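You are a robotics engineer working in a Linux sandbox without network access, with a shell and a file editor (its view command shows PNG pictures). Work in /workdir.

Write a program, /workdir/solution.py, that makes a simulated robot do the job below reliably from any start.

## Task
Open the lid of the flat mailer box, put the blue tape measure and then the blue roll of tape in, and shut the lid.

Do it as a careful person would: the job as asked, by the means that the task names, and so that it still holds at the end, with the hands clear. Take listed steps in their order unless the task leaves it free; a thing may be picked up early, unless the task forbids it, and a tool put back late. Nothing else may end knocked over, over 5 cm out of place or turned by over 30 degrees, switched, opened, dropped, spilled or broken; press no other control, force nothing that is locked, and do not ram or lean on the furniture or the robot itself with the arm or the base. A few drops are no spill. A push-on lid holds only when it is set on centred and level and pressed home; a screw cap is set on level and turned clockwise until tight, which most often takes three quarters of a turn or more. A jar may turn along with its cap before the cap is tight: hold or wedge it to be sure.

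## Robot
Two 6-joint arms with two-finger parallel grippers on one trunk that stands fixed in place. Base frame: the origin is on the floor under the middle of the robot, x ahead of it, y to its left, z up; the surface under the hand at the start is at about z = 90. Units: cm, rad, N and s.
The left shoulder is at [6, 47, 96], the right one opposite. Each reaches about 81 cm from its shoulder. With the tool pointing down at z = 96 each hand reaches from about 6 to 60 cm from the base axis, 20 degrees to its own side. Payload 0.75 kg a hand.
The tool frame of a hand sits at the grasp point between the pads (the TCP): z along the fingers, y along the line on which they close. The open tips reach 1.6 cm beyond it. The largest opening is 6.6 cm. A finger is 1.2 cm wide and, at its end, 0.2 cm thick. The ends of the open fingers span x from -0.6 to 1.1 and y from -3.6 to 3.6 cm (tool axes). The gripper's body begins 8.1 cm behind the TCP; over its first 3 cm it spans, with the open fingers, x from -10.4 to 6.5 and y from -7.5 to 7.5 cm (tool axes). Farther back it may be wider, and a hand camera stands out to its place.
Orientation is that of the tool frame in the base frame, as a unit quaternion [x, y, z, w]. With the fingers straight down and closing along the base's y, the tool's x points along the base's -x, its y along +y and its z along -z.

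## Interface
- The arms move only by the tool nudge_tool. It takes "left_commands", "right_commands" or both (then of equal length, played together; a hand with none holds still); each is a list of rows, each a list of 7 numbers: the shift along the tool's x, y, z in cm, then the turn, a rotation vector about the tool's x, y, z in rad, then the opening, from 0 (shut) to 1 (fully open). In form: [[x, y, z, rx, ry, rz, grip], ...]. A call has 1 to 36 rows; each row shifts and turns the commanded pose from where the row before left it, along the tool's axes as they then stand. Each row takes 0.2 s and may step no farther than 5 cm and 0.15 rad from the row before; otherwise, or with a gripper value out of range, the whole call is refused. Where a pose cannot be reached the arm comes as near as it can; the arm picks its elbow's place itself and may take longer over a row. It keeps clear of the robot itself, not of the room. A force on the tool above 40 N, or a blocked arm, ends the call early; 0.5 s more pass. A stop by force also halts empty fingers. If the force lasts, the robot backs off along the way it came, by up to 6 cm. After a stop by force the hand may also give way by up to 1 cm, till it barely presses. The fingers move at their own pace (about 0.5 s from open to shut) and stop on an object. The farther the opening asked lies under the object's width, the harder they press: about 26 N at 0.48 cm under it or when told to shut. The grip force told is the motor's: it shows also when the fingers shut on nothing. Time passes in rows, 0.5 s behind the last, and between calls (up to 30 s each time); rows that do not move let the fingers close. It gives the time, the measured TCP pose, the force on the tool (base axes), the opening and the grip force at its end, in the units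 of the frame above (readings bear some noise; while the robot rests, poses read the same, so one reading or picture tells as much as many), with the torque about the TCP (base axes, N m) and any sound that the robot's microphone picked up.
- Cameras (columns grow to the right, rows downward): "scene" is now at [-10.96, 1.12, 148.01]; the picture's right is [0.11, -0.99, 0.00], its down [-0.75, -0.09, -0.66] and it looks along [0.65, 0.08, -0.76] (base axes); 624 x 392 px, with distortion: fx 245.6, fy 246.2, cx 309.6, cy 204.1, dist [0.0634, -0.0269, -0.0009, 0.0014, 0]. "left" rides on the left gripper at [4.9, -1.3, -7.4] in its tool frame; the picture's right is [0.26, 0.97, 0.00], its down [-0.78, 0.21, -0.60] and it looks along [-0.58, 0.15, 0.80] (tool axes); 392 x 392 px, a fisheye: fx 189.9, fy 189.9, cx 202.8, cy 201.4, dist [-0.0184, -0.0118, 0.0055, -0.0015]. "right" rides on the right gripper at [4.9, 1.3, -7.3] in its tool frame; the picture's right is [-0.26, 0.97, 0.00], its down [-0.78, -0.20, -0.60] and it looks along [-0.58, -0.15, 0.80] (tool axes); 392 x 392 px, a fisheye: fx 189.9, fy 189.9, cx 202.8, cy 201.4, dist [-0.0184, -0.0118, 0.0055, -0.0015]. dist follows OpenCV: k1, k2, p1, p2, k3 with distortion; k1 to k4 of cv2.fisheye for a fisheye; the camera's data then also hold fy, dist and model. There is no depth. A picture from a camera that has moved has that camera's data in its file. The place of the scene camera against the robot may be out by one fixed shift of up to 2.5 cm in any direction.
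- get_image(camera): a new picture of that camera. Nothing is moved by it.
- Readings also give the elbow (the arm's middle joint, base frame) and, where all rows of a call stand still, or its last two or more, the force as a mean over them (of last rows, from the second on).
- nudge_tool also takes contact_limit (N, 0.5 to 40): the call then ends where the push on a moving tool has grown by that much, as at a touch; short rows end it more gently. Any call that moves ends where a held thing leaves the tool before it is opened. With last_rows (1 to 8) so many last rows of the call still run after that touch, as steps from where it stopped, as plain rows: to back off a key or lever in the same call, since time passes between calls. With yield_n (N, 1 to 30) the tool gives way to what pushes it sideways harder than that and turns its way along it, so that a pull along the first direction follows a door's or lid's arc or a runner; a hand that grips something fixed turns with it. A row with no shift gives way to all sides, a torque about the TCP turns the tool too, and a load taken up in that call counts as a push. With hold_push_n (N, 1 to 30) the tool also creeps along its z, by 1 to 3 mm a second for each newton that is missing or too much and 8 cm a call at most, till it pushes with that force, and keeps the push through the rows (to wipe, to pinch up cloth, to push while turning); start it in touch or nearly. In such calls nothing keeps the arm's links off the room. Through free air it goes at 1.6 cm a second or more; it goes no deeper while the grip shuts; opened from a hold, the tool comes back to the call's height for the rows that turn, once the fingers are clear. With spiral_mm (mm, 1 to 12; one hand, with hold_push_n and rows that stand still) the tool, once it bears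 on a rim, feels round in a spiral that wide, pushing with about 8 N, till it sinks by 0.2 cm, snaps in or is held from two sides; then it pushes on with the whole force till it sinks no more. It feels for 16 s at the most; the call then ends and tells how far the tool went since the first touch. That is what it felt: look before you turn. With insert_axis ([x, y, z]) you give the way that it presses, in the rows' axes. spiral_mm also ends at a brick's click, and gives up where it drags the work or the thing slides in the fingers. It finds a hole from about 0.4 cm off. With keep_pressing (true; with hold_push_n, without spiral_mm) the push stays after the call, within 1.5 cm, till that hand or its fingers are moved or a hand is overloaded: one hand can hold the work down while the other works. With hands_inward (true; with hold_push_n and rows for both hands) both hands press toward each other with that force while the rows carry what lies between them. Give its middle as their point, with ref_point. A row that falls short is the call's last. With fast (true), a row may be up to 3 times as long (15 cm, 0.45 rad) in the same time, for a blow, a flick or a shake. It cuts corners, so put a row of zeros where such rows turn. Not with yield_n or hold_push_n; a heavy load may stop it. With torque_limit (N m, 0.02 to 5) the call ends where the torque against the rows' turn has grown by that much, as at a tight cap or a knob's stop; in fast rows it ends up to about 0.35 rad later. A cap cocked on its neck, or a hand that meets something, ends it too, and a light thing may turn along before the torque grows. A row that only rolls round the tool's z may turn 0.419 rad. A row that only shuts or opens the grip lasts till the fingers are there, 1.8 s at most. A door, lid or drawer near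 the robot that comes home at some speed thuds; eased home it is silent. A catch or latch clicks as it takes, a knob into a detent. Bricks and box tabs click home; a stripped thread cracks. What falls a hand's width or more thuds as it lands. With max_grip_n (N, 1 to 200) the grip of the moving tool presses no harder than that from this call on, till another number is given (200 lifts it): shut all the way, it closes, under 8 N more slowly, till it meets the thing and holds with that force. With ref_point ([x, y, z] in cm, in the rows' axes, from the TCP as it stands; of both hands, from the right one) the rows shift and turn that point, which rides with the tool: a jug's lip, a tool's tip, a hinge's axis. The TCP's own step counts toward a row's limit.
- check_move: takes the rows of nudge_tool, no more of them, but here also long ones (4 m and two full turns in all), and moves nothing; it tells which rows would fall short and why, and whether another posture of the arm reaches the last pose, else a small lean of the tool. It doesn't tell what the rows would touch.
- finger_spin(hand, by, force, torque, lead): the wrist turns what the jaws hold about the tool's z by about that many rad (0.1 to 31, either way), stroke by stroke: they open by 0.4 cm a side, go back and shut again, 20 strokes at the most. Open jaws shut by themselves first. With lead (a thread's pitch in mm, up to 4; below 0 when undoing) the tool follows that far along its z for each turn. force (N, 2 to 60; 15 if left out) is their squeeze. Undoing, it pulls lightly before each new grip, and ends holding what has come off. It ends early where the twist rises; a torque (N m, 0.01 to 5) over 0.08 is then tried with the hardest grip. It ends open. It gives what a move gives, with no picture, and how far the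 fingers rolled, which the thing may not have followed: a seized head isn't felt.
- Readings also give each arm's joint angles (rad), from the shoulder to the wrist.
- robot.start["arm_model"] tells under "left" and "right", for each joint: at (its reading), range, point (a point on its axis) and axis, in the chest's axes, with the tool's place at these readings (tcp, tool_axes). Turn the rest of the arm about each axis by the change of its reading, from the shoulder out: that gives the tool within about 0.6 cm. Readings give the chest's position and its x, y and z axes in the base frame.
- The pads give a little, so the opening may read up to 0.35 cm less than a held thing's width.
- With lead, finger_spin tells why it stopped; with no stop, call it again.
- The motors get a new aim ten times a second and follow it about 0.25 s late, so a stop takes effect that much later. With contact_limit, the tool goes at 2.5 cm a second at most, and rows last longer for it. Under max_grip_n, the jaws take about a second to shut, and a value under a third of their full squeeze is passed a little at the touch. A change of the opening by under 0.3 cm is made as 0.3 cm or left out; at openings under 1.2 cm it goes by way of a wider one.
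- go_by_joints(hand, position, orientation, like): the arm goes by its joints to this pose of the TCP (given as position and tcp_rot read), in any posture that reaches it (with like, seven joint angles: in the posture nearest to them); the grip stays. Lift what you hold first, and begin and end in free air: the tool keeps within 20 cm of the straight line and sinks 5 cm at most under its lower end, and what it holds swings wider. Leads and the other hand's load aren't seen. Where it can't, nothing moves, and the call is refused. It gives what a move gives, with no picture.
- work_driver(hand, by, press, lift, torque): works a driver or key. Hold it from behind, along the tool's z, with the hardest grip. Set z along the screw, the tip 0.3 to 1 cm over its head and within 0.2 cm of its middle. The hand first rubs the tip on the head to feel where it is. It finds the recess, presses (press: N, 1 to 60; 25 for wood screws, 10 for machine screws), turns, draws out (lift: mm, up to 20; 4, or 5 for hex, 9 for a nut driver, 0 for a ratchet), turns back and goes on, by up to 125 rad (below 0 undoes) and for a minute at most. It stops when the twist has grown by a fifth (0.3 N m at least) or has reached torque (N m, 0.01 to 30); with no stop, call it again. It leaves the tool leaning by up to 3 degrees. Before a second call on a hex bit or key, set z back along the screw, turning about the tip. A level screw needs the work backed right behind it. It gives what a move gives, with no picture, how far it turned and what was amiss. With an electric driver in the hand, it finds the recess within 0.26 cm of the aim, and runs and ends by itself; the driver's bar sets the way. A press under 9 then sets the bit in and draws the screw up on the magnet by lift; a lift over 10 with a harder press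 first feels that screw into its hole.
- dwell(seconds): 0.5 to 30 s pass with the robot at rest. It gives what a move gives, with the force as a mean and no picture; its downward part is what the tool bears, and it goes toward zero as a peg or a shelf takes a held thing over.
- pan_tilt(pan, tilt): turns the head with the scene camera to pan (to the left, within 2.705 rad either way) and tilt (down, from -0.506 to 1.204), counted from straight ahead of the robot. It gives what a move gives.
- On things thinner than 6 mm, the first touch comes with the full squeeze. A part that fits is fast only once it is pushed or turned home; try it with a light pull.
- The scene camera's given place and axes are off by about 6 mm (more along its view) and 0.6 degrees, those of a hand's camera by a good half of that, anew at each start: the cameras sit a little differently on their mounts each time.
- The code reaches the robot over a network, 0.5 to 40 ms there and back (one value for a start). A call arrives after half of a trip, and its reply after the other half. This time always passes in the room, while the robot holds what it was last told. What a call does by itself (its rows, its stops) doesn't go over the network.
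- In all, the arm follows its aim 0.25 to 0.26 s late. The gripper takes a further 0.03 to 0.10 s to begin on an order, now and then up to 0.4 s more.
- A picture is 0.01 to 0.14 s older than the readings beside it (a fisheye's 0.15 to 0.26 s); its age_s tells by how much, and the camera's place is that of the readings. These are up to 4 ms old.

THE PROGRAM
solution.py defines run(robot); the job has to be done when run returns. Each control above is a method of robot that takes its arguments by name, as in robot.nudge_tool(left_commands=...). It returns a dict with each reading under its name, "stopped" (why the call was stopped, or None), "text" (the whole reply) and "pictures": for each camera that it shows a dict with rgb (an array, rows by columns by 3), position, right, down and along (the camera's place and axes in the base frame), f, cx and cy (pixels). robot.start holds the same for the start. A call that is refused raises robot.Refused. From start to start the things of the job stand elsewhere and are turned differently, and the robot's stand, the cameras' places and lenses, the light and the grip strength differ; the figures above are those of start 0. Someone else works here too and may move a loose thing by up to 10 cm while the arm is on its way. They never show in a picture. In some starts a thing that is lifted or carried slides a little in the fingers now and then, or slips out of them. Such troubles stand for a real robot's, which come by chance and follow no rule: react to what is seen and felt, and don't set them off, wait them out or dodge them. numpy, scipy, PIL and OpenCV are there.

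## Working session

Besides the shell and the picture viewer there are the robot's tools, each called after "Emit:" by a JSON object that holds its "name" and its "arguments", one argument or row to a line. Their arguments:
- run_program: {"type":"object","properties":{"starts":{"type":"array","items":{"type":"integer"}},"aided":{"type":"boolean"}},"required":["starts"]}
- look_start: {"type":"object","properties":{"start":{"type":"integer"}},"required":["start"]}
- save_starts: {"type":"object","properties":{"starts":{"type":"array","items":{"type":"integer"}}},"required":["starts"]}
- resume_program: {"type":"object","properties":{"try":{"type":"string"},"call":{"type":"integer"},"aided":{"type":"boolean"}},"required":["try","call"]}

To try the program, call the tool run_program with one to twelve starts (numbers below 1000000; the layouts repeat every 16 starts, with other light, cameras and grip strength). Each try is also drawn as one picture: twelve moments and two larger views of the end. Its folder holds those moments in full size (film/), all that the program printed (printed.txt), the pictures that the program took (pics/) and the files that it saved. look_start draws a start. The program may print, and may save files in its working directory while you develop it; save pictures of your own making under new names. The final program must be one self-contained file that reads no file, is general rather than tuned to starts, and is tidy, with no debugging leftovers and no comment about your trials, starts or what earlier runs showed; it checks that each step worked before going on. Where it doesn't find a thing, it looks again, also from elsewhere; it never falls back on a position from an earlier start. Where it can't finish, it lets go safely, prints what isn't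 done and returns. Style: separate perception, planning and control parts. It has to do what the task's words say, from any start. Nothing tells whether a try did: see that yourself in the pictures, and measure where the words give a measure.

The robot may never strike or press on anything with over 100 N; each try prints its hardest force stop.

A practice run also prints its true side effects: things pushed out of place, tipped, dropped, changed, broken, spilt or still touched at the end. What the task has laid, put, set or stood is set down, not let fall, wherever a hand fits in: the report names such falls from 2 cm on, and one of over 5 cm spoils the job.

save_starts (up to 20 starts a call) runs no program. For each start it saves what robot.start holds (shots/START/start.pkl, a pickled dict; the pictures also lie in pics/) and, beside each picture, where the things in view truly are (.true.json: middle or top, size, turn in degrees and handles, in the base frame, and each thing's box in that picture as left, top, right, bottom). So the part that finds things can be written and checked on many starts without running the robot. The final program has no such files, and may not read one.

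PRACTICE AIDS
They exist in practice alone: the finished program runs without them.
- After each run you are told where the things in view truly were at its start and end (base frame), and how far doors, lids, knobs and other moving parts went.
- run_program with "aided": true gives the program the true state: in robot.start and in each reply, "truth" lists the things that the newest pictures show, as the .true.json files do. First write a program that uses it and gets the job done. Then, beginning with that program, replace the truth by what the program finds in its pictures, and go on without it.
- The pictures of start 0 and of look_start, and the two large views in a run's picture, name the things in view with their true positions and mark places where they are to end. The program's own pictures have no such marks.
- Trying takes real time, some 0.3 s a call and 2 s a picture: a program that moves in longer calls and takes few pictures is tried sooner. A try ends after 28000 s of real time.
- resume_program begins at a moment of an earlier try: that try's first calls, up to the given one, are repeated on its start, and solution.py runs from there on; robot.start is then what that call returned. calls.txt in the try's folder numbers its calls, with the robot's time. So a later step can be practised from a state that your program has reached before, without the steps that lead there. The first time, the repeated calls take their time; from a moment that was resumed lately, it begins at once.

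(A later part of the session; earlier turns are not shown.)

Emit:
{"name": "run_program", "arguments": {
  "starts": [320,321,322,323,324,325,326,327]
}}

```text
start 320: the program ran to its end; ended at 249 s after 109 calls; force stops 0; side effects: none; picture: runs/052_start320/film.png
truly, at the start (base frame, cm): white-lined mailer box lid middle [40.6, -5.4, 99.0], turned to -0.0 degrees (shut 0.0, open 150.0); tape measure middle [39.1, 37.8, 93.3], turned -23.0 degrees; white-lined mailer box middle [40.6, -5.4, 94.4], turned -92.0 degrees; insulating tape roll middle [34.7, 22.1, 90.9], turned -128.0 degrees; staple gun lever middle [59.8, 35.6, 103.2], turned to -0.0 degrees (shut 0.0, open 22.0); white-lined mailer box end flap middle [51.5, -29.0, 94.6], turned to 43.0 degrees (shut 0.0, open 120.0); tape gun middle [47.6, -69.9, 93.3], turned -86.0 degrees; cable reel fourth socket flap middle [61.8, 64.4, 106.4], turned to 0.0 degrees (shut 0.0, open 95.0); tape gun tape roll middle [54.8, -63.8, 92.8], turned to 0.1 degrees (shut 0.0, open 360.0); staple gun middle [59.5, 33.6, 96.1], turned -99.0 degrees; cable reel first socket flap middle [65.4, 60.3, 109.6], turned to 0.0 degrees (shut 0.0, open 95.0); cable reel third socket flap middle [63.8, 62.0, 100.9], turned to -0.0 degrees (shut 0.0, open 95.0); cable reel second socket flap middle [67.5, 58.0, 104.1], turned to -0.0 degrees (shut 0.0, open 95.0); tape gun pressure roller middle [52.0, -75.3, 93.6], turned to -0.0 degrees (shut 0.0, open 360.0); staple gun magazine slider middle [57.9, 23.4, 91.6], slid to 0.0 (shut 0.0, open 9.0); tape gun middle [68.8, -48.6, 93.3], turned -112.0 degrees
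truly, at the end (base frame, cm): white-lined mailer box lid middle [40.4, -5.4, 99.0], turned to -0.0 degrees (shut 0.0, open 150.0); tape measure middle [36.8, -4.7, 93.7], turned -61.0 degrees; white-lined mailer box middle [40.4, -5.4, 94.4], turned -92.0 degrees; insulating tape roll middle [37.8, 4.0, 91.3], turned -155.0 degrees; staple gun lever middle [59.8, 35.6, 103.2], turned to -0.0 degrees (shut 0.0, open 22.0); white-lined mailer box end flap middle [51.1, -29.2, 94.6], turned to 43.0 degrees (shut 0.0, open 120.0); tape gun middle [47.6, -69.9, 93.3], turned -86.0 degrees; cable reel fourth socket flap middle [61.8, 64.4, 106.4], turned to 0.0 degrees (shut 0.0, open 95.0); staple gun middle [59.5, 33.6, 96.1], turned -99.0 degrees; tape gun tape roll middle [54.8, -63.8, 92.8], turned to 0.1 degrees (shut 0.0, open 360.0); cable reel first socket flap middle [65.4, 60.3, 109.6], turned to 0.0 degrees (shut 0.0, open 95.0); cable reel third socket flap middle [63.8, 62.0, 100.9], turned to -0.0 degrees (shut 0.0, open 95.0); cable reel second socket flap middle [67.5, 58.0, 104.1], turned to -0.0 degrees (shut 0.0, open 95.0); tape gun pressure roller middle [52.0, -75.3, 93.6], turned to -0.0 degrees (shut 0.0, open 360.0); staple gun magazine slider middle [57.9, 23.4, 91.6], slid to 0.0 (shut 0.0, open 9.0); tape gun middle [68.8, -48.6, 93.3], turned -112.0 degrees
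truly, parts that move: white-lined mailer box lid turns from 0 (shut) to 150 (open) degrees: -0 at the start, -0 to 101.4 on the way, -0 at the end; staple gun lever turns from 0 (shut) to 22 (open) degrees: -0 at the start, -0 to -0 on the way, -0 at the end; white-lined mailer box end flap turns from 0 (shut) to 120 (open) degrees: 43 at the start, 43 to 43 on the way, 43 at the end; cable reel fourth socket flap turns from 0 (shut) to 95 (open) degrees: 0 at the start, 0 to 0 on the way, 0 at the end; tape gun tape roll turns from 0 (shut) to 360 (open) degrees: 0.1 at the start, 0.1 to 0.1 on the way, 0.1 at the end; cable reel first socket flap turns from 0 (shut) to 95 (open) degrees: 0 at the start, 0 to 0 on the way, 0 at the end; cable reel third socket flap turns from 0 (shut) to 95 (open) degrees: -0 at the start, -0 to -0 on the way, -0 at the end; cable reel second socket flap turns from 0 (shut) to 95 (open) degrees: -0 at the start, -0 to -0 on the way, -0 at the end
Trying the roll of tape again: the roll of tape is not where it was.
Done: both things are in the box, and its lid is shut.

start 321: the program ran to its end; ended at 259 s after 109 calls; force stops 0; side effects: none; picture: runs/052_start321/film.png
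truly, at the start (base frame, cm): white-lined mailer box lid middle [42.8, -4.5, 99.0], turned to -0.0 degrees (shut 0.0, open 150.0); tape measure middle [33.9, 31.7, 93.3], turned 115.0 degrees; white-lined mailer box middle [42.8, -4.5, 94.4], turned 87.0 degrees; insulating tape roll middle [43.9, 31.7, 90.9], turned -40.0 degrees; staple gun lever middle [54.8, 35.6, 103.2], turned to -0.0 degrees (shut 0.0, open 22.0); cable reel fourth socket flap middle [56.8, 64.4, 106.4], turned to 0.0 degrees (shut 0.0, open 95.0); cable reel first socket flap middle [60.4, 60.3, 109.6], turned to 0.0 degrees (shut 0.0, open 95.0); tape gun middle [42.6, -69.9, 93.3], turned -86.0 degrees; staple gun middle [54.5, 33.6, 96.1], turned -99.0 degrees; tape gun tape roll middle [49.8, -63.8, 92.8], turned to 0.1 degrees (shut 0.0, open 360.0); white-lined mailer box end flap middle [32.4, 19.4, 94.6], turned to 43.0 degrees (shut 0.0, open 120.0); cable reel third socket flap middle [58.8, 62.0, 100.9], turned to -0.0 degrees (shut 0.0, open 95.0); cable reel second socket flap middle [62.5, 58.0, 104.1], turned to -0.0 degrees (shut 0.0, open 95.0); tape gun pressure roller middle [47.0, -75.3, 93.6], turned to -0.0 degrees (shut 0.0, open 360.0); tape gun middle [63.8, -48.6, 93.3], turned -112.0 degrees; staple gun magazine slider middle [52.9, 23.4, 91.6], slid to 0.0 (shut 0.0, open 9.0)
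truly, at the end (base frame, cm): white-lined mailer box lid middle [43.7, -5.0, 99.0], turned to -0.0 degrees (shut 0.0, open 150.0); tape measure middle [38.8, -3.6, 93.7], turned 108.0 degrees; white-lined mailer box middle [43.7, -5.0, 94.4], turned 84.0 degrees; insulating tape roll middle [46.3, 4.9, 91.3], turned -25.0 degrees; staple gun lever middle [54.8, 35.6, 103.2], turned to -0.0 degrees (shut 0.0, open 22.0); marker cap middle [42.8, -86.0, 91.0], turned -84.0 degrees; sachet middle [42.8, -94.5, 90.8]; cable reel fourth socket flap middle [56.8, 64.4, 106.4], turned to 0.0 degrees (shut 0.0, open 95.0); cable reel first socket flap middle [60.4, 60.3, 109.6], turned to 0.0 degrees (shut 0.0, open 95.0); staple gun middle [54.5, 33.6, 96.1], turned -99.0 degrees; tape gun middle [42.6, -69.9, 93.3], turned -86.0 degrees; white-lined mailer box end flap middle [34.4, 19.3, 94.6], turned to 43.0 degrees (shut 0.0, open 120.0); cable reel third socket flap middle [58.8, 62.0, 100.9], turned to -0.0 degrees (shut 0.0, open 95.0); tape gun pressure roller middle [47.0, -75.3, 93.6], turned to -0.0 degrees (shut 0.0, open 360.0); sachet middle [36.4, -111.4, 90.8]; cable reel second socket flap middle [62.5, 58.0, 104.1], turned to -0.0 degrees (shut 0.0, open 95.0)
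truly, parts that move: white-lined mailer box lid turns from 0 (shut) to 150 (open) degrees: -0 at the start, -0 to 150 on the way, -0 at the end; staple gun lever turns from 0 (shut) to 22 (open) degrees: -0 at the start, -0 to -0 on the way, -0 at the end; cable reel fourth socket flap turns from 0 (shut) to 95 (open) degrees: 0 at the start, 0 to 0 on the way, 0 at the end; cable reel first socket flap turns from 0 (shut) to 95 (open) degrees: 0 at the start, 0 to 0 on the way, 0 at the end; tape gun tape roll turns from 0 (shut) to 360 (open) degrees: 0.1 at the start, 0.1 to 0.1 on the way, 0.1 at the end; white-lined mailer box end flap turns from 0 (shut) to 120 (open) degrees: 43 at the start, 43 to 43 on the way, 43 at the end; cable reel third socket flap turns from 0 (shut) to 95 (open) degrees: -0 at the start, -0 to -0 on the way, -0 at the end; cable reel second socket flap turns from 0 (shut) to 95 (open) degrees: -0 at the start, -0 to -0 on the way, -0 at the end
Done: both things are in the box, and its lid is shut.

start 322: the program ran to its end; ended at 263 s after 116 calls; force stops 0; side effects: none; picture: runs/052_start322/film.png
truly, at the start (base frame, cm): white-lined mailer box lid middle [41.1, -12.3, 99.0], turned to -0.0 degrees (shut 0.0, open 150.0); tape measure middle [45.4, 20.0, 93.3], turned -146.0 degrees; white-lined mailer box middle [41.1, -12.3, 94.4], turned 85.0 degrees; insulating tape roll middle [32.8, 19.5, 90.9], turned -123.0 degrees; cable reel fourth socket flap middle [61.8, 59.4, 106.4], turned to 0.0 degrees (shut 0.0, open 95.0); staple gun lever middle [59.8, 30.6, 103.2], turned to -0.0 degrees (shut 0.0, open 22.0); cable reel first socket flap middle [65.4, 55.3, 109.6], turned to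 0.0 degrees (shut 0.0, open 95.0); cable reel third socket flap middle [63.8, 57.0, 100.9], turned to -0.0 degrees (shut 0.0, open 95.0); tape gun middle [47.6, -74.9, 93.3], turned -86.0 degrees; cable reel second socket flap middle [67.5, 53.0, 104.1], turned to -0.0 degrees (shut 0.0, open 95.0); staple gun middle [59.5, 28.6, 96.1], turned -99.0 degrees; tape gun tape roll middle [54.8, -68.8, 92.8], turned to 0.1 degrees (shut 0.0, open 360.0); white-lined mailer box end flap middle [31.5, 11.9, 94.6], turned to 43.0 degrees (shut 0.0, open 120.0); order box long front flap middle [65.4, -25.0, 104.6], turned to 108.0 degrees (shut 0.0, open 190.0); cable reel drum middle [70.4, 61.3, 105.2], turned to 0.0 degrees (shut 0.0, open 360.0); tape gun middle [68.8, -53.6, 93.3], turned -112.0 degrees
truly, at the end (base frame, cm): white-lined mailer box lid middle [42.2, -13.2, 99.0], turned to -0.0 degrees (shut 0.0, open 150.0); tape measure middle [37.9, 2.4, 93.7], turned 95.0 degrees; white-lined mailer box middle [42.2, -13.2, 94.4], turned 81.0 degrees; insulating tape roll middle [50.1, -1.1, 91.3], turned -118.0 degrees; cable reel fourth socket flap middle [61.8, 59.4, 106.4], turned to 0.0 degrees (shut 0.0, open 95.0); marker cap middle [47.8, -91.0, 91.0], turned -84.0 degrees; tape gun middle [47.6, -74.9, 93.3], turned -86.0 degrees; staple gun lever middle [59.8, 30.6, 103.2], turned to -0.0 degrees (shut 0.0, open 22.0); cable reel first socket flap middle [65.4, 55.3, 109.6], turned to 0.0 degrees (shut 0.0, open 95.0); cable reel third socket flap middle [63.8, 57.0, 100.9], turned to -0.0 degrees (shut 0.0, open 95.0); tape gun pressure roller middle [52.0, -80.3, 93.6], turned to -0.0 degrees (shut 0.0, open 360.0); cable reel second socket flap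 middle [67.5, 53.0, 104.1], turned to -0.0 degrees (shut 0.0, open 95.0); staple gun middle [59.5, 28.6, 96.1], turned -99.0 degrees; marker pen middle [53.2, -90.4, 90.8], turned -84.0 degrees; white-lined mailer box end flap middle [34.2, 11.5, 94.6], turned to 43.0 degrees (shut 0.0, open 120.0); sachet middle [41.4, -116.4, 90.8]
truly, parts that move: white-lined mailer box lid turns from 0 (shut) to 150 (open) degrees: -0 at the start, -0 to 150 on the way, -0 at the end; cable reel fourth socket flap turns from 0 (shut) to 95 (open) degrees: 0 at the start, 0 to 0 on the way, 0 at the end; staple gun lever turns from 0 (shut) to 22 (open) degrees: -0 at the start, -0 to -0 on the way, -0 at the end; cable reel first socket flap turns from 0 (shut) to 95 (open) degrees: 0 at the start, 0 to 0 on the way, 0 at the end; cable reel third socket flap turns from 0 (shut) to 95 (open) degrees: -0 at the start, -0 to -0 on the way, -0 at the end; cable reel second socket flap turns from 0 (shut) to 95 (open) degrees: -0 at the start, -0 to -0 on the way, -0 at the end; tape gun tape roll turns from 0 (shut) to 360 (open) degrees: 0.1 at the start, 0.1 to 0.1 on the way, 0.1 at the end; white-lined mailer box end flap turns from 0 (shut) to 120 (open) degrees: 43 at the start, 43 to 43 on the way, 43 at the end
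Done: both things are in the box, and its lid is shut.

start 323: the program ran to its end; ended at 241 s after 110 calls; force stops 0; side effects: none; picture: runs/052_start323/film.png
truly, at the start (base frame, cm): white-lined mailer box lid middle [38.9, -14.7, 99.0], turned to -0.0 degrees (shut 0.0, open 150.0); tape measure middle [46.0, 38.2, 93.3], turned -10.0 degrees; white-lined mailer box middle [38.9, -14.7, 94.4], turned -93.0 degrees; insulating tape roll middle [32.0, 34.9, 90.9], turned 153.0 degrees; white-lined mailer box end flap middle [49.1, -38.6, 94.6], turned to 43.0 degrees (shut 0.0, open 120.0); staple gun lever middle [54.8, 35.6, 103.2], turned to -0.0 degrees (shut 0.0, open 22.0); cable reel fourth socket flap middle [56.8, 64.4, 106.4], turned to 0.0 degrees (shut 0.0, open 95.0); tape gun middle [42.6, -69.9, 93.3], turned -86.0 degrees; cable reel first socket flap middle [60.4, 60.3, 109.6], turned to 0.0 degrees (shut 0.0, open 95.0); staple gun middle [54.5, 33.6, 96.1], turned -99.0 degrees; tape gun tape roll middle [49.8, -63.8, 92.8], turned to 0.1 degrees (shut 0.0, open 360.0); cable reel third socket flap middle [58.8, 62.0, 100.9], turned to -0.0 degrees (shut 0.0, open 95.0); cable reel second socket flap middle [62.5, 58.0, 104.1], turned to -0.0 degrees (shut 0.0, open 95.0); tape gun pressure roller middle [47.0, -75.3, 93.6], turned to -0.0 degrees (shut 0.0, open 360.0); tape gun middle [63.8, -48.6, 93.3], turned -112.0 degrees; staple gun magazine slider middle [52.9, 23.4, 91.6], slid to 0.0 (shut 0.0, open 9.0)
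truly, at the end (base frame, cm): white-lined mailer box lid middle [39.0, -14.7, 99.0], turned to -0.0 degrees (shut 0.0, open 150.0); tape measure middle [44.7, -3.7, 93.7], turned -41.0 degrees; white-lined mailer box middle [39.0, -14.7, 94.4], turned -93.0 degrees; insulating tape roll middle [35.1, -3.1, 91.3], turned 136.0 degrees; staple gun lever middle [54.8, 35.6, 103.2], turned to -0.0 degrees (shut 0.0, open 22.0); white-lined mailer box end flap middle [49.2, -38.6, 94.6], turned to 43.0 degrees (shut 0.0, open 120.0); cable reel fourth socket flap middle [56.8, 64.4, 106.4], turned to 0.0 degrees (shut 0.0, open 95.0); cable reel first socket flap middle [60.4, 60.3, 109.6], turned to 0.0 degrees (shut 0.0, open 95.0); staple gun middle [54.5, 33.6, 96.1], turned -99.0 degrees; tape gun middle [42.6, -69.9, 93.3], turned -86.0 degrees; tape gun tape roll middle [49.8, -63.8, 92.8], turned to 0.1 degrees (shut 0.0, open 360.0); cable reel third socket flap middle [58.8, 62.0, 100.9], turned to -0.0 degrees (shut 0.0, open 95.0); cable reel second socket flap middle [62.5, 58.0, 104.1], turned to -0.0 degrees (shut 0.0, open 95.0); tape gun pressure roller middle [47.0, -75.3, 93.6], turned to -0.0 degrees (shut 0.0, open 360.0); tape gun middle [63.8, -48.6, 93.3], turned -112.0 degrees; staple gun magazine slider middle [52.9, 23.4, 91.6], slid to 0.0 (shut 0.0, open 9.0)
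truly, parts that move: white-lined mailer box lid turns from 0 (shut) to 150 (open) degrees: -0 at the start, -0 to 98.6 on the way, -0 at the end; white-lined mailer box end flap turns from 0 (shut) to 120 (open) degrees: 43 at the start, 43 to 43 on the way, 43 at the end; staple gun lever turns from 0 (shut) to 22 (open) degrees: -0 at the start, -0 to -0 on the way, -0 at the end; cable reel fourth socket flap turns from 0 (shut) to 95 (open) degrees: 0 at the start, 0 to 0 on the way, 0 at the end; cable reel first socket flap turns from 0 (shut) to 95 (open) degrees: 0 at the start, 0 to 0 on the way, 0 at the end; tape gun tape roll turns from 0 (shut) to 360 (open) degrees: 0.1 at the start, 0.1 to 0.1 on the way, 0.1 at the end; cable reel third socket flap turns from 0 (shut) to 95 (open) degrees: -0 at the start, -0 to -0 on the way, -0 at the end; cable reel second socket flap turns from 0 (shut) to 95 (open) degrees: -0 at the start, -0 to -0 on the way, -0 at the end
Done: both things are in the box, and its lid is shut.

start 324: the program ran to its end; ended at 304 s after 125 calls; force stops 0; side effects: none; picture: runs/052_start324/film.png
truly, at the start (base frame, cm): white-lined mailer box lid middle [39.0, -13.3, 99.0], turned to -0.0 degrees (shut 0.0, open 150.0); tape measure middle [29.8, 31.4, 93.3], turned -51.0 degrees; white-lined mailer box middle [39.0, -13.3, 94.4], turned -90.0 degrees; insulating tape roll middle [37.4, 18.8, 90.9], turned 80.0 degrees; cable reel fourth socket flap middle [56.8, 59.4, 106.4], turned to 0.0 degrees (shut 0.0, open 95.0); white-lined mailer box end flap middle [50.6, -36.5, 94.6], turned to 43.0 degrees (shut 0.0, open 120.0); cable reel first socket flap middle [60.4, 55.3, 109.6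], turned to 0.0 degrees (shut 0.0, open 95.0); staple gun lever middle [54.8, 30.6, 103.2], turned to -0.0 degrees (shut 0.0, open 22.0); cable reel third socket flap middle [58.8, 57.0, 100.9], turned to -0.0 degrees (shut 0.0, open 95.0); cable reel second socket flap middle [62.5, 53.0, 104.1], turned to -0.0 degrees (shut 0.0, open 95.0); staple gun middle [54.5, 28.6, 96.1], turned -99.0 degrees; tape gun middle [42.6, -74.9, 93.3], turned -86.0 degrees; tape gun tape roll middle [49.8, -68.8, 92.8], turned to 0.1 degrees (shut 0.0, open 360.0); order box long front flap middle [60.4, -25.0, 104.6], turned to 108.0 degrees (shut 0.0, open 190.0); cable reel drum middle [65.4, 61.3, 105.2], turned to 0.0 degrees (shut 0.0, open 360.0); tape gun middle [63.8, -53.6, 93.3], turned -112.0 degrees
truly, at the end (base frame, cm): white-lined mailer box lid middle [39.3, -13.3, 99.0], turned to -0.0 degrees (shut 0.0, open 150.0); tape measure middle [44.5, -4.9, 93.8], turned 136.0 degrees; white-lined mailer box middle [39.3, -13.3, 94.4], turned -89.0 degrees; insulating tape roll middle [33.4, -1.0, 91.3], turned 75.0 degrees; cable reel fourth socket flap middle [56.8, 59.4, 106.4], turned to 0.0 degrees (shut 0.0, open 95.0); white-lined mailer box end flap middle [51.1, -36.5, 94.6], turned to 43.0 degrees (shut 0.0, open 120.0); cable reel first socket flap middle [60.4, 55.3, 109.6], turned to 0.0 degrees (shut 0.0, open 95.0); staple gun lever middle [54.8, 30.6, 103.2], turned to -0.0 degrees (shut 0.0, open 22.0); cable reel third socket flap middle [58.8, 57.0, 100.9], turned to -0.0 degrees (shut 0.0, open 95.0); cable reel second socket flap middle [62.5, 53.0, 104.1], turned to -0.0 degrees (shut 0.0, open 95.0); staple gun middle [54.5, 28.6, 96.1], turned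 -99.0 degrees; tape gun middle [42.6, -74.9, 93.3], turned -86.0 degrees; tape gun tape roll middle [49.8, -68.8, 92.8], turned to 0.1 degrees (shut 0.0, open 360.0); order box long front flap middle [60.4, -25.0, 104.6], turned to 108.0 degrees (shut 0.0, open 190.0); cable reel drum middle [65.4, 61.3, 105.2], turned to 0.0 degrees (shut 0.0, open 360.0); tape gun middle [63.8, -53.6, 93.3], turned -112.0 degrees
truly, parts that move: white-lined mailer box lid turns from 0 (shut) to 150 (open) degrees: -0 at the start, -0 to 99.6 on the way, -0 at the end; cable reel fourth socket flap turns from 0 (shut) to 95 (open) degrees: 0 at the start, 0 to 0 on the way, 0 at the end; white-lined mailer box end flap turns from 0 (shut) to 120 (open) degrees: 43 at the start, 43 to 43 on the way, 43 at the end; cable reel first socket flap turns from 0 (shut) to 95 (open) degrees: 0 at the start, 0 to 0 on the way, 0 at the end; staple gun lever turns from 0 (shut) to 22 (open) degrees: -0 at the start, -0 to -0 on the way, -0 at the end; cable reel third socket flap turns from 0 (shut) to 95 (open) degrees: -0 at the start, -0 to -0 on the way, -0 at the end; cable reel second socket flap turns from 0 (shut) to 95 (open) degrees: -0 at the start, -0 to -0 on the way, -0 at the end; tape gun tape roll turns from 0 (shut) to 360 (open) degrees: 0.1 at the start, 0.1 to 0.1 on the way, 0.1 at the end
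Trying the tape measure again: the left hand was stopped: stopped in row 26 (left hand): the held thing left the tool; the commanded pose is now the measured one.
Trying the lid again: the lid did not come along.
Done: both things are in the box, and its lid is shut.

start 325: the program ran to its end; ended at 261 s after 117 calls; force stops 0; side effects: none; picture: runs/052_start325/film.png
truly, at the start (base frame, cm): white-lined mailer box lid middle [43.7, -9.6, 99.0], turned to -0.0 degrees (shut 0.0, open 150.0); tape measure middle [42.6, 19.8, 93.3], turned 93.0 degrees; white-lined mailer box middle [43.7, -9.6, 94.4], turned 97.0 degrees; insulating tape roll middle [50.4, 23.1, 90.9], turned -23.0 degrees; staple gun lever middle [59.8, 35.6, 103.2], turned to -0.0 degrees (shut 0.0, open 22.0); tape gun middle [47.6, -69.9, 93.3], turned -86.0 degrees; cable reel fourth socket flap middle [61.8, 64.4, 106.4], turned to 0.0 degrees (shut 0.0, open 95.0); tape gun tape roll middle [54.8, -63.8, 92.8], turned to 0.1 degrees (shut 0.0, open 360.0); staple gun middle [59.5, 33.6, 96.1], turned -99.0 degrees; cable reel first socket flap middle [65.4, 60.3, 109.6], turned to 0.0 degrees (shut 0.0, open 95.0); cable reel third socket flap middle [63.8, 62.0, 100.9], turned to -0.0 degrees (shut 0.0, open 95.0); cable reel second socket flap middle [67.5, 58.0, 104.1], turned to -0.0 degrees (shut 0.0, open 95.0); white-lined mailer box end flap middle [29.3, 12.1, 94.6], turned to 43.0 degrees (shut 0.0, open 120.0); tape gun pressure roller middle [52.0, -75.3, 93.6], turned to -0.0 degrees (shut 0.0, open 360.0); staple gun magazine slider middle [57.9, 23.4, 91.6], slid to 0.0 (shut 0.0, open 9.0); tape gun middle [68.8, -48.6, 93.3], turned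 -112.0 degrees
truly, at the end (base frame, cm): white-lined mailer box lid middle [46.3, -9.9, 99.0], turned to -0.0 degrees (shut 0.0, open 150.0); tape measure middle [38.2, 4.6, 93.7], turned -97.0 degrees; white-lined mailer box middle [46.3, -9.9, 94.4], turned 91.0 degrees; insulating tape roll middle [49.8, 2.5, 91.3], turned -60.0 degrees; staple gun lever middle [59.8, 35.6, 103.2], turned to -0.0 degrees (shut 0.0, open 22.0); marker cap middle [47.8, -86.0, 91.0], turned -84.0 degrees; sachet middle [47.8, -94.5, 90.8]; cable reel fourth socket flap middle [61.8, 64.4, 106.4], turned to 0.0 degrees (shut 0.0, open 95.0); staple gun middle [59.5, 33.6, 96.1], turned -99.0 degrees; cable reel first socket flap middle [65.4, 60.3, 109.6], turned to 0.0 degrees (shut 0.0, open 95.0); tape gun middle [47.6, -69.9, 93.3], turned -86.0 degrees; sachet middle [41.4, -111.4, 90.8]; cable reel third socket flap middle [63.8, 62.0, 100.9], turned to -0.0 degrees (shut 0.0, open 95.0); tape gun pressure roller middle [52.0, -75.3, 93.6], turned to -0.0 degrees (shut 0.0, open 360.0); white-lined mailer box end flap middle [34.3, 13.2, 94.6], turned to 43.0 degrees (shut 0.0, open 120.0); cable reel second socket flap middle [67.5, 58.0, 104.1], turned to -0.0 degrees (shut 0.0, open 95.0)
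truly, parts that move: white-lined mailer box lid turns from 0 (shut) to 150 (open) degrees: -0 at the start, -0 to 150 on the way, -0 at the end; staple gun lever turns from 0 (shut) to 22 (open) degrees: -0 at the start, -0 to -0 on the way, -0 at the end; cable reel fourth socket flap turns from 0 (shut) to 95 (open) degrees: 0 at the start, 0 to 0 on the way, 0 at the end; tape gun tape roll turns from 0 (shut) to 360 (open) degrees: 0.1 at the start, 0.1 to 0.1 on the way, 0.1 at the end; cable reel first socket flap turns from 0 (shut) to 95 (open) degrees: 0 at the start, 0 to 0 on the way, 0 at the end; cable reel third socket flap turns from 0 (shut) to 95 (open) degrees: -0 at the start, -0 to -0 on the way, -0 at the end; cable reel second socket flap turns from 0 (shut) to 95 (open) degrees: -0 at the start, -0 to -0 on the way, -0 at the end; white-lined mailer box end flap turns from 0 (shut) to 120 (open) degrees: 43 at the start, 43 to 43 on the way, 43 at the end
Done: both things are in the box, and its lid is shut.

start 326: the program ran to its end; ended at 242 s after 104 calls; force stops 0; side effects: none; picture: runs/052_start326/film.png
truly, at the start (base frame, cm): white-lined mailer box lid middle [38.0, -4.7, 99.0], turned to -0.0 degrees (shut 0.0, open 150.0); tape measure middle [46.1, 37.3, 93.3], turned 30.0 degrees; white-lined mailer box middle [38.0, -4.7, 94.4], turned -97.0 degrees; insulating tape roll middle [42.2, 23.4, 90.9], turned 95.0 degrees; staple gun lever middle [54.8, 40.6, 103.2], turned to -0.0 degrees (shut 0.0, open 22.0); tape gun middle [42.6, -64.9, 93.3], turned -86.0 degrees; white-lined mailer box end flap middle [46.5, -29.3, 94.6], turned to 43.0 degrees (shut 0.0, open 120.0); tape gun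 tape roll middle [49.8, -58.8, 92.8], turned to 0.1 degrees (shut 0.0, open 360.0); staple gun middle [54.5, 38.6, 96.1], turned -99.0 degrees; cable reel first socket flap middle [60.4, 65.3, 109.6], turned to 0.0 degrees (shut 0.0, open 95.0); cable reel fourth socket flap middle [56.8, 69.4, 106.4], turned to 0.0 degrees (shut 0.0, open 95.0); tape gun pressure roller middle [47.0, -70.3, 93.6], turned to -0.0 degrees (shut 0.0, open 360.0); cable reel second socket flap middle [62.5, 63.0, 104.1], turned to -0.0 degrees (shut 0.0, open 95.0); staple gun magazine slider middle [52.9, 28.4, 91.6], slid to 0.0 (shut 0.0, open 9.0); cable reel third socket flap middle [58.8, 67.0, 100.9], turned to -0.0 degrees (shut 0.0, open 95.0); tape gun middle [63.8, -43.6, 93.3], turned -112.0 degrees
truly, at the end (base frame, cm): white-lined mailer box lid middle [37.9, -4.8, 99.0], turned to -0.0 degrees (shut 0.0, open 150.0); tape measure middle [35.5, -6.0, 93.7], turned -63.0 degrees; white-lined mailer box middle [37.9, -4.8, 94.4], turned -98.0 degrees; insulating tape roll middle [36.0, 6.3, 91.3], turned 68.0 degrees; staple gun lever middle [54.8, 40.6, 103.2], turned to -0.0 degrees (shut 0.0, open 22.0); tape gun middle [42.6, -64.9, 93.3], turned -86.0 degrees; white-lined mailer box end flap middle [46.4, -29.4, 94.6], turned to 43.0 degrees (shut 0.0, open 120.0); tape gun tape roll middle [49.8, -58.8, 92.8], turned to 0.1 degrees (shut 0.0, open 360.0); staple gun middle [54.5, 38.6, 96.1], turned -99.0 degrees; cable reel first socket flap middle [60.4, 65.3, 109.6], turned to 0.0 degrees (shut 0.0, open 95.0); tape gun pressure roller middle [47.0, -70.3, 93.6], turned to -0.0 degrees (shut 0.0, open 360.0); cable reel second socket flap middle [62.5, 63.0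, 104.1], turned to -0.0 degrees (shut 0.0, open 95.0); cable reel third socket flap middle [58.8, 67.0, 100.9], turned to -0.0 degrees (shut 0.0, open 95.0); staple gun magazine slider middle [52.9, 28.4, 91.6], slid to 0.0 (shut 0.0, open 9.0); tape gun middle [63.8, -43.6, 93.3], turned -112.0 degrees; tape gun pressure roller middle [65.3, -50.4, 93.6], turned to -0.0 degrees (shut 0.0, open 360.0)
truly, parts that move: white-lined mailer box lid turns from 0 (shut) to 150 (open) degrees: -0 at the start, -0 to 99.9 on the way, -0 at the end; staple gun lever turns from 0 (shut) to 22 (open) degrees: -0 at the start, -0 to -0 on the way, -0 at the end; white-lined mailer box end flap turns from 0 (shut) to 120 (open) degrees: 43 at the start, 43 to 43 on the way, 43 at the end; tape gun tape roll turns from 0 (shut) to 360 (open) degrees: 0.1 at the start, 0.1 to 0.1 on the way, 0.1 at the end; cable reel first socket flap turns from 0 (shut) to 95 (open) degrees: 0 at the start, 0 to 0 on the way, 0 at the end; cable reel fourth socket flap turns from 0 (shut) to 95 (open) degrees: 0 at the start, 0 to 0 on the way, 0 at the end; tape gun pressure roller turns from 0 (shut) to 360 (open) degrees: -0 at the start, -0 to -0 on the way, -0 at the end; cable reel second socket flap turns from 0 (shut) to 95 (open) degrees: -0 at the start, -0 to -0 on the way, -0 at the end
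Done: both things are in the box, and its lid is shut.

start 327: the program ran to its end; ended at 219 s after 97 calls; force stops 0; side effects: none; picture: runs/052_start327/film.png
truly, at the start (base frame, cm): white-lined mailer box lid middle [39.8, -11.1, 99.0], turned to -0.0 degrees (shut 0.0, open 150.0); tape measure middle [38.6, 37.4, 93.3], turned 111.0 degrees; white-lined mailer box middle [39.8, -11.1, 94.4], turned -90.0 degrees; insulating tape roll middle [46.0, 19.0, 90.9], turned -172.0 degrees; cable reel fourth socket flap middle [56.8, 59.4, 106.4], turned to 0.0 degrees (shut 0.0, open 95.0); cable reel first socket flap middle [60.4, 55.3, 109.6], turned to 0.0 degrees (shut 0.0, open 95.0); staple gun lever middle [54.8, 30.6, 103.2], turned to -0.0 degrees (shut 0.0, open 22.0); white-lined mailer box end flap middle [51.6, -34.3, 94.6], turned to 43.0 degrees (shut 0.0, open 120.0); cable reel third socket flap middle [58.8, 57.0, 100.9], turned to -0.0 degrees (shut 0.0, open 95.0); cable reel second socket flap middle [62.5, 53.0, 104.1], turned to -0.0 degrees (shut 0.0, open 95.0); staple gun middle [54.5, 28.6, 96.1], turned -99.0 degrees; tape gun middle [42.6, -74.9, 93.3], turned -86.0 degrees; tape gun tape roll middle [49.8, -68.8, 92.8], turned to 0.1 degrees (shut 0.0, open 360.0); order box long front flap middle [60.4, -25.0, 104.6], turned to 108.0 degrees (shut 0.0, open 190.0); cable reel drum middle [65.4, 61.3, 105.2], turned to 0.0 degrees (shut 0.0, open 360.0); tape gun middle [63.8, -53.6, 93.3], turned -112.0 degrees
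truly, at the end (base frame, cm): white-lined mailer box lid middle [39.6, -11.3, 99.0], turned to -0.0 degrees (shut 0.0, open 150.0); tape measure middle [45.4, -2.1, 93.7], turned 139.0 degrees; white-lined mailer box middle [39.6, -11.3, 94.4], turned -89.0 degrees; insulating tape roll middle [36.0, 0.4, 91.3], turned -161.0 degrees; cable reel fourth socket flap middle [56.8, 59.4, 106.4], turned to 0.0 degrees (shut 0.0, open 95.0); cable reel first socket flap middle [60.4, 55.3, 109.6], turned to 0.0 degrees (shut 0.0, open 95.0); white-lined mailer box end flap middle [51.5, -34.5, 94.6], turned to 43.0 degrees (shut 0.0, open 120.0); staple gun lever middle [54.8, 30.6, 103.2], turned to -0.0 degrees (shut 0.0, open 22.0); cable reel third socket flap middle [58.8, 57.0, 100.9], turned to -0.0 degrees (shut 0.0, open 95.0); cable reel second socket flap middle [62.5, 53.0, 104.1], turned to -0.0 degrees (shut 0.0, open 95.0); staple gun middle [54.5, 28.6, 96.1], turned -99.0 degrees; tape gun tape roll middle [49.8, -68.8, 92.8], turned to 0.1 degrees (shut 0.0, open 360.0); tape gun middle [42.6, -74.9, 93.3], turned -86.0 degrees; order box long front flap middle [60.4, -25.0, 104.6], turned to 108.0 degrees (shut 0.0, open 190.0); cable reel drum middle [65.4, 61.3, 105.2], turned to 0.0 degrees (shut 0.0, open 360.0); tape gun middle [63.8, -53.6, 93.3], turned -112.0 degrees
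truly, parts that move: white-lined mailer box lid turns from 0 (shut) to 150 (open) degrees: -0 at the start, -0 to 103 on the way, -0 at the end; cable reel fourth socket flap turns from 0 (shut) to 95 (open) degrees: 0 at the start, 0 to 0 on the way, 0 at the end; cable reel first socket flap turns from 0 (shut) to 95 (open) degrees: 0 at the start, 0 to 0 on the way, 0 at the end; staple gun lever turns from 0 (shut) to 22 (open) degrees: -0 at the start, -0 to -0 on the way, -0 at the end; white-lined mailer box end flap turns from 0 (shut) to 120 (open) degrees: 43 at the start, 43 to 43 on the way, 43 at the end; cable reel third socket flap turns from 0 (shut) to 95 (open) degrees: -0 at the start, -0 to -0 on the way, -0 at the end; cable reel second socket flap turns from 0 (shut) to 95 (open) degrees: -0 at the start, -0 to -0 on the way, -0 at the end; tape gun tape roll turns from 0 (shut) to 360 (open) degrees: 0.1 at the start, 0.1 to 0.1 on the way, 0.1 at the end
Done: both things are in the box, and its lid is shut.
```

```bash
cd /workdir; md5sum solution.py; wc -l solution.py; ls runs | tail -12
```

```text
52059b08a6fdae3da533259d36798426  solution.py
1624 solution.py
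050_start105
050_start97
051_start105
051_start97
052_start320
052_start321
052_start322
052_start323
052_start324
052_start325
052_start326
052_start327
```

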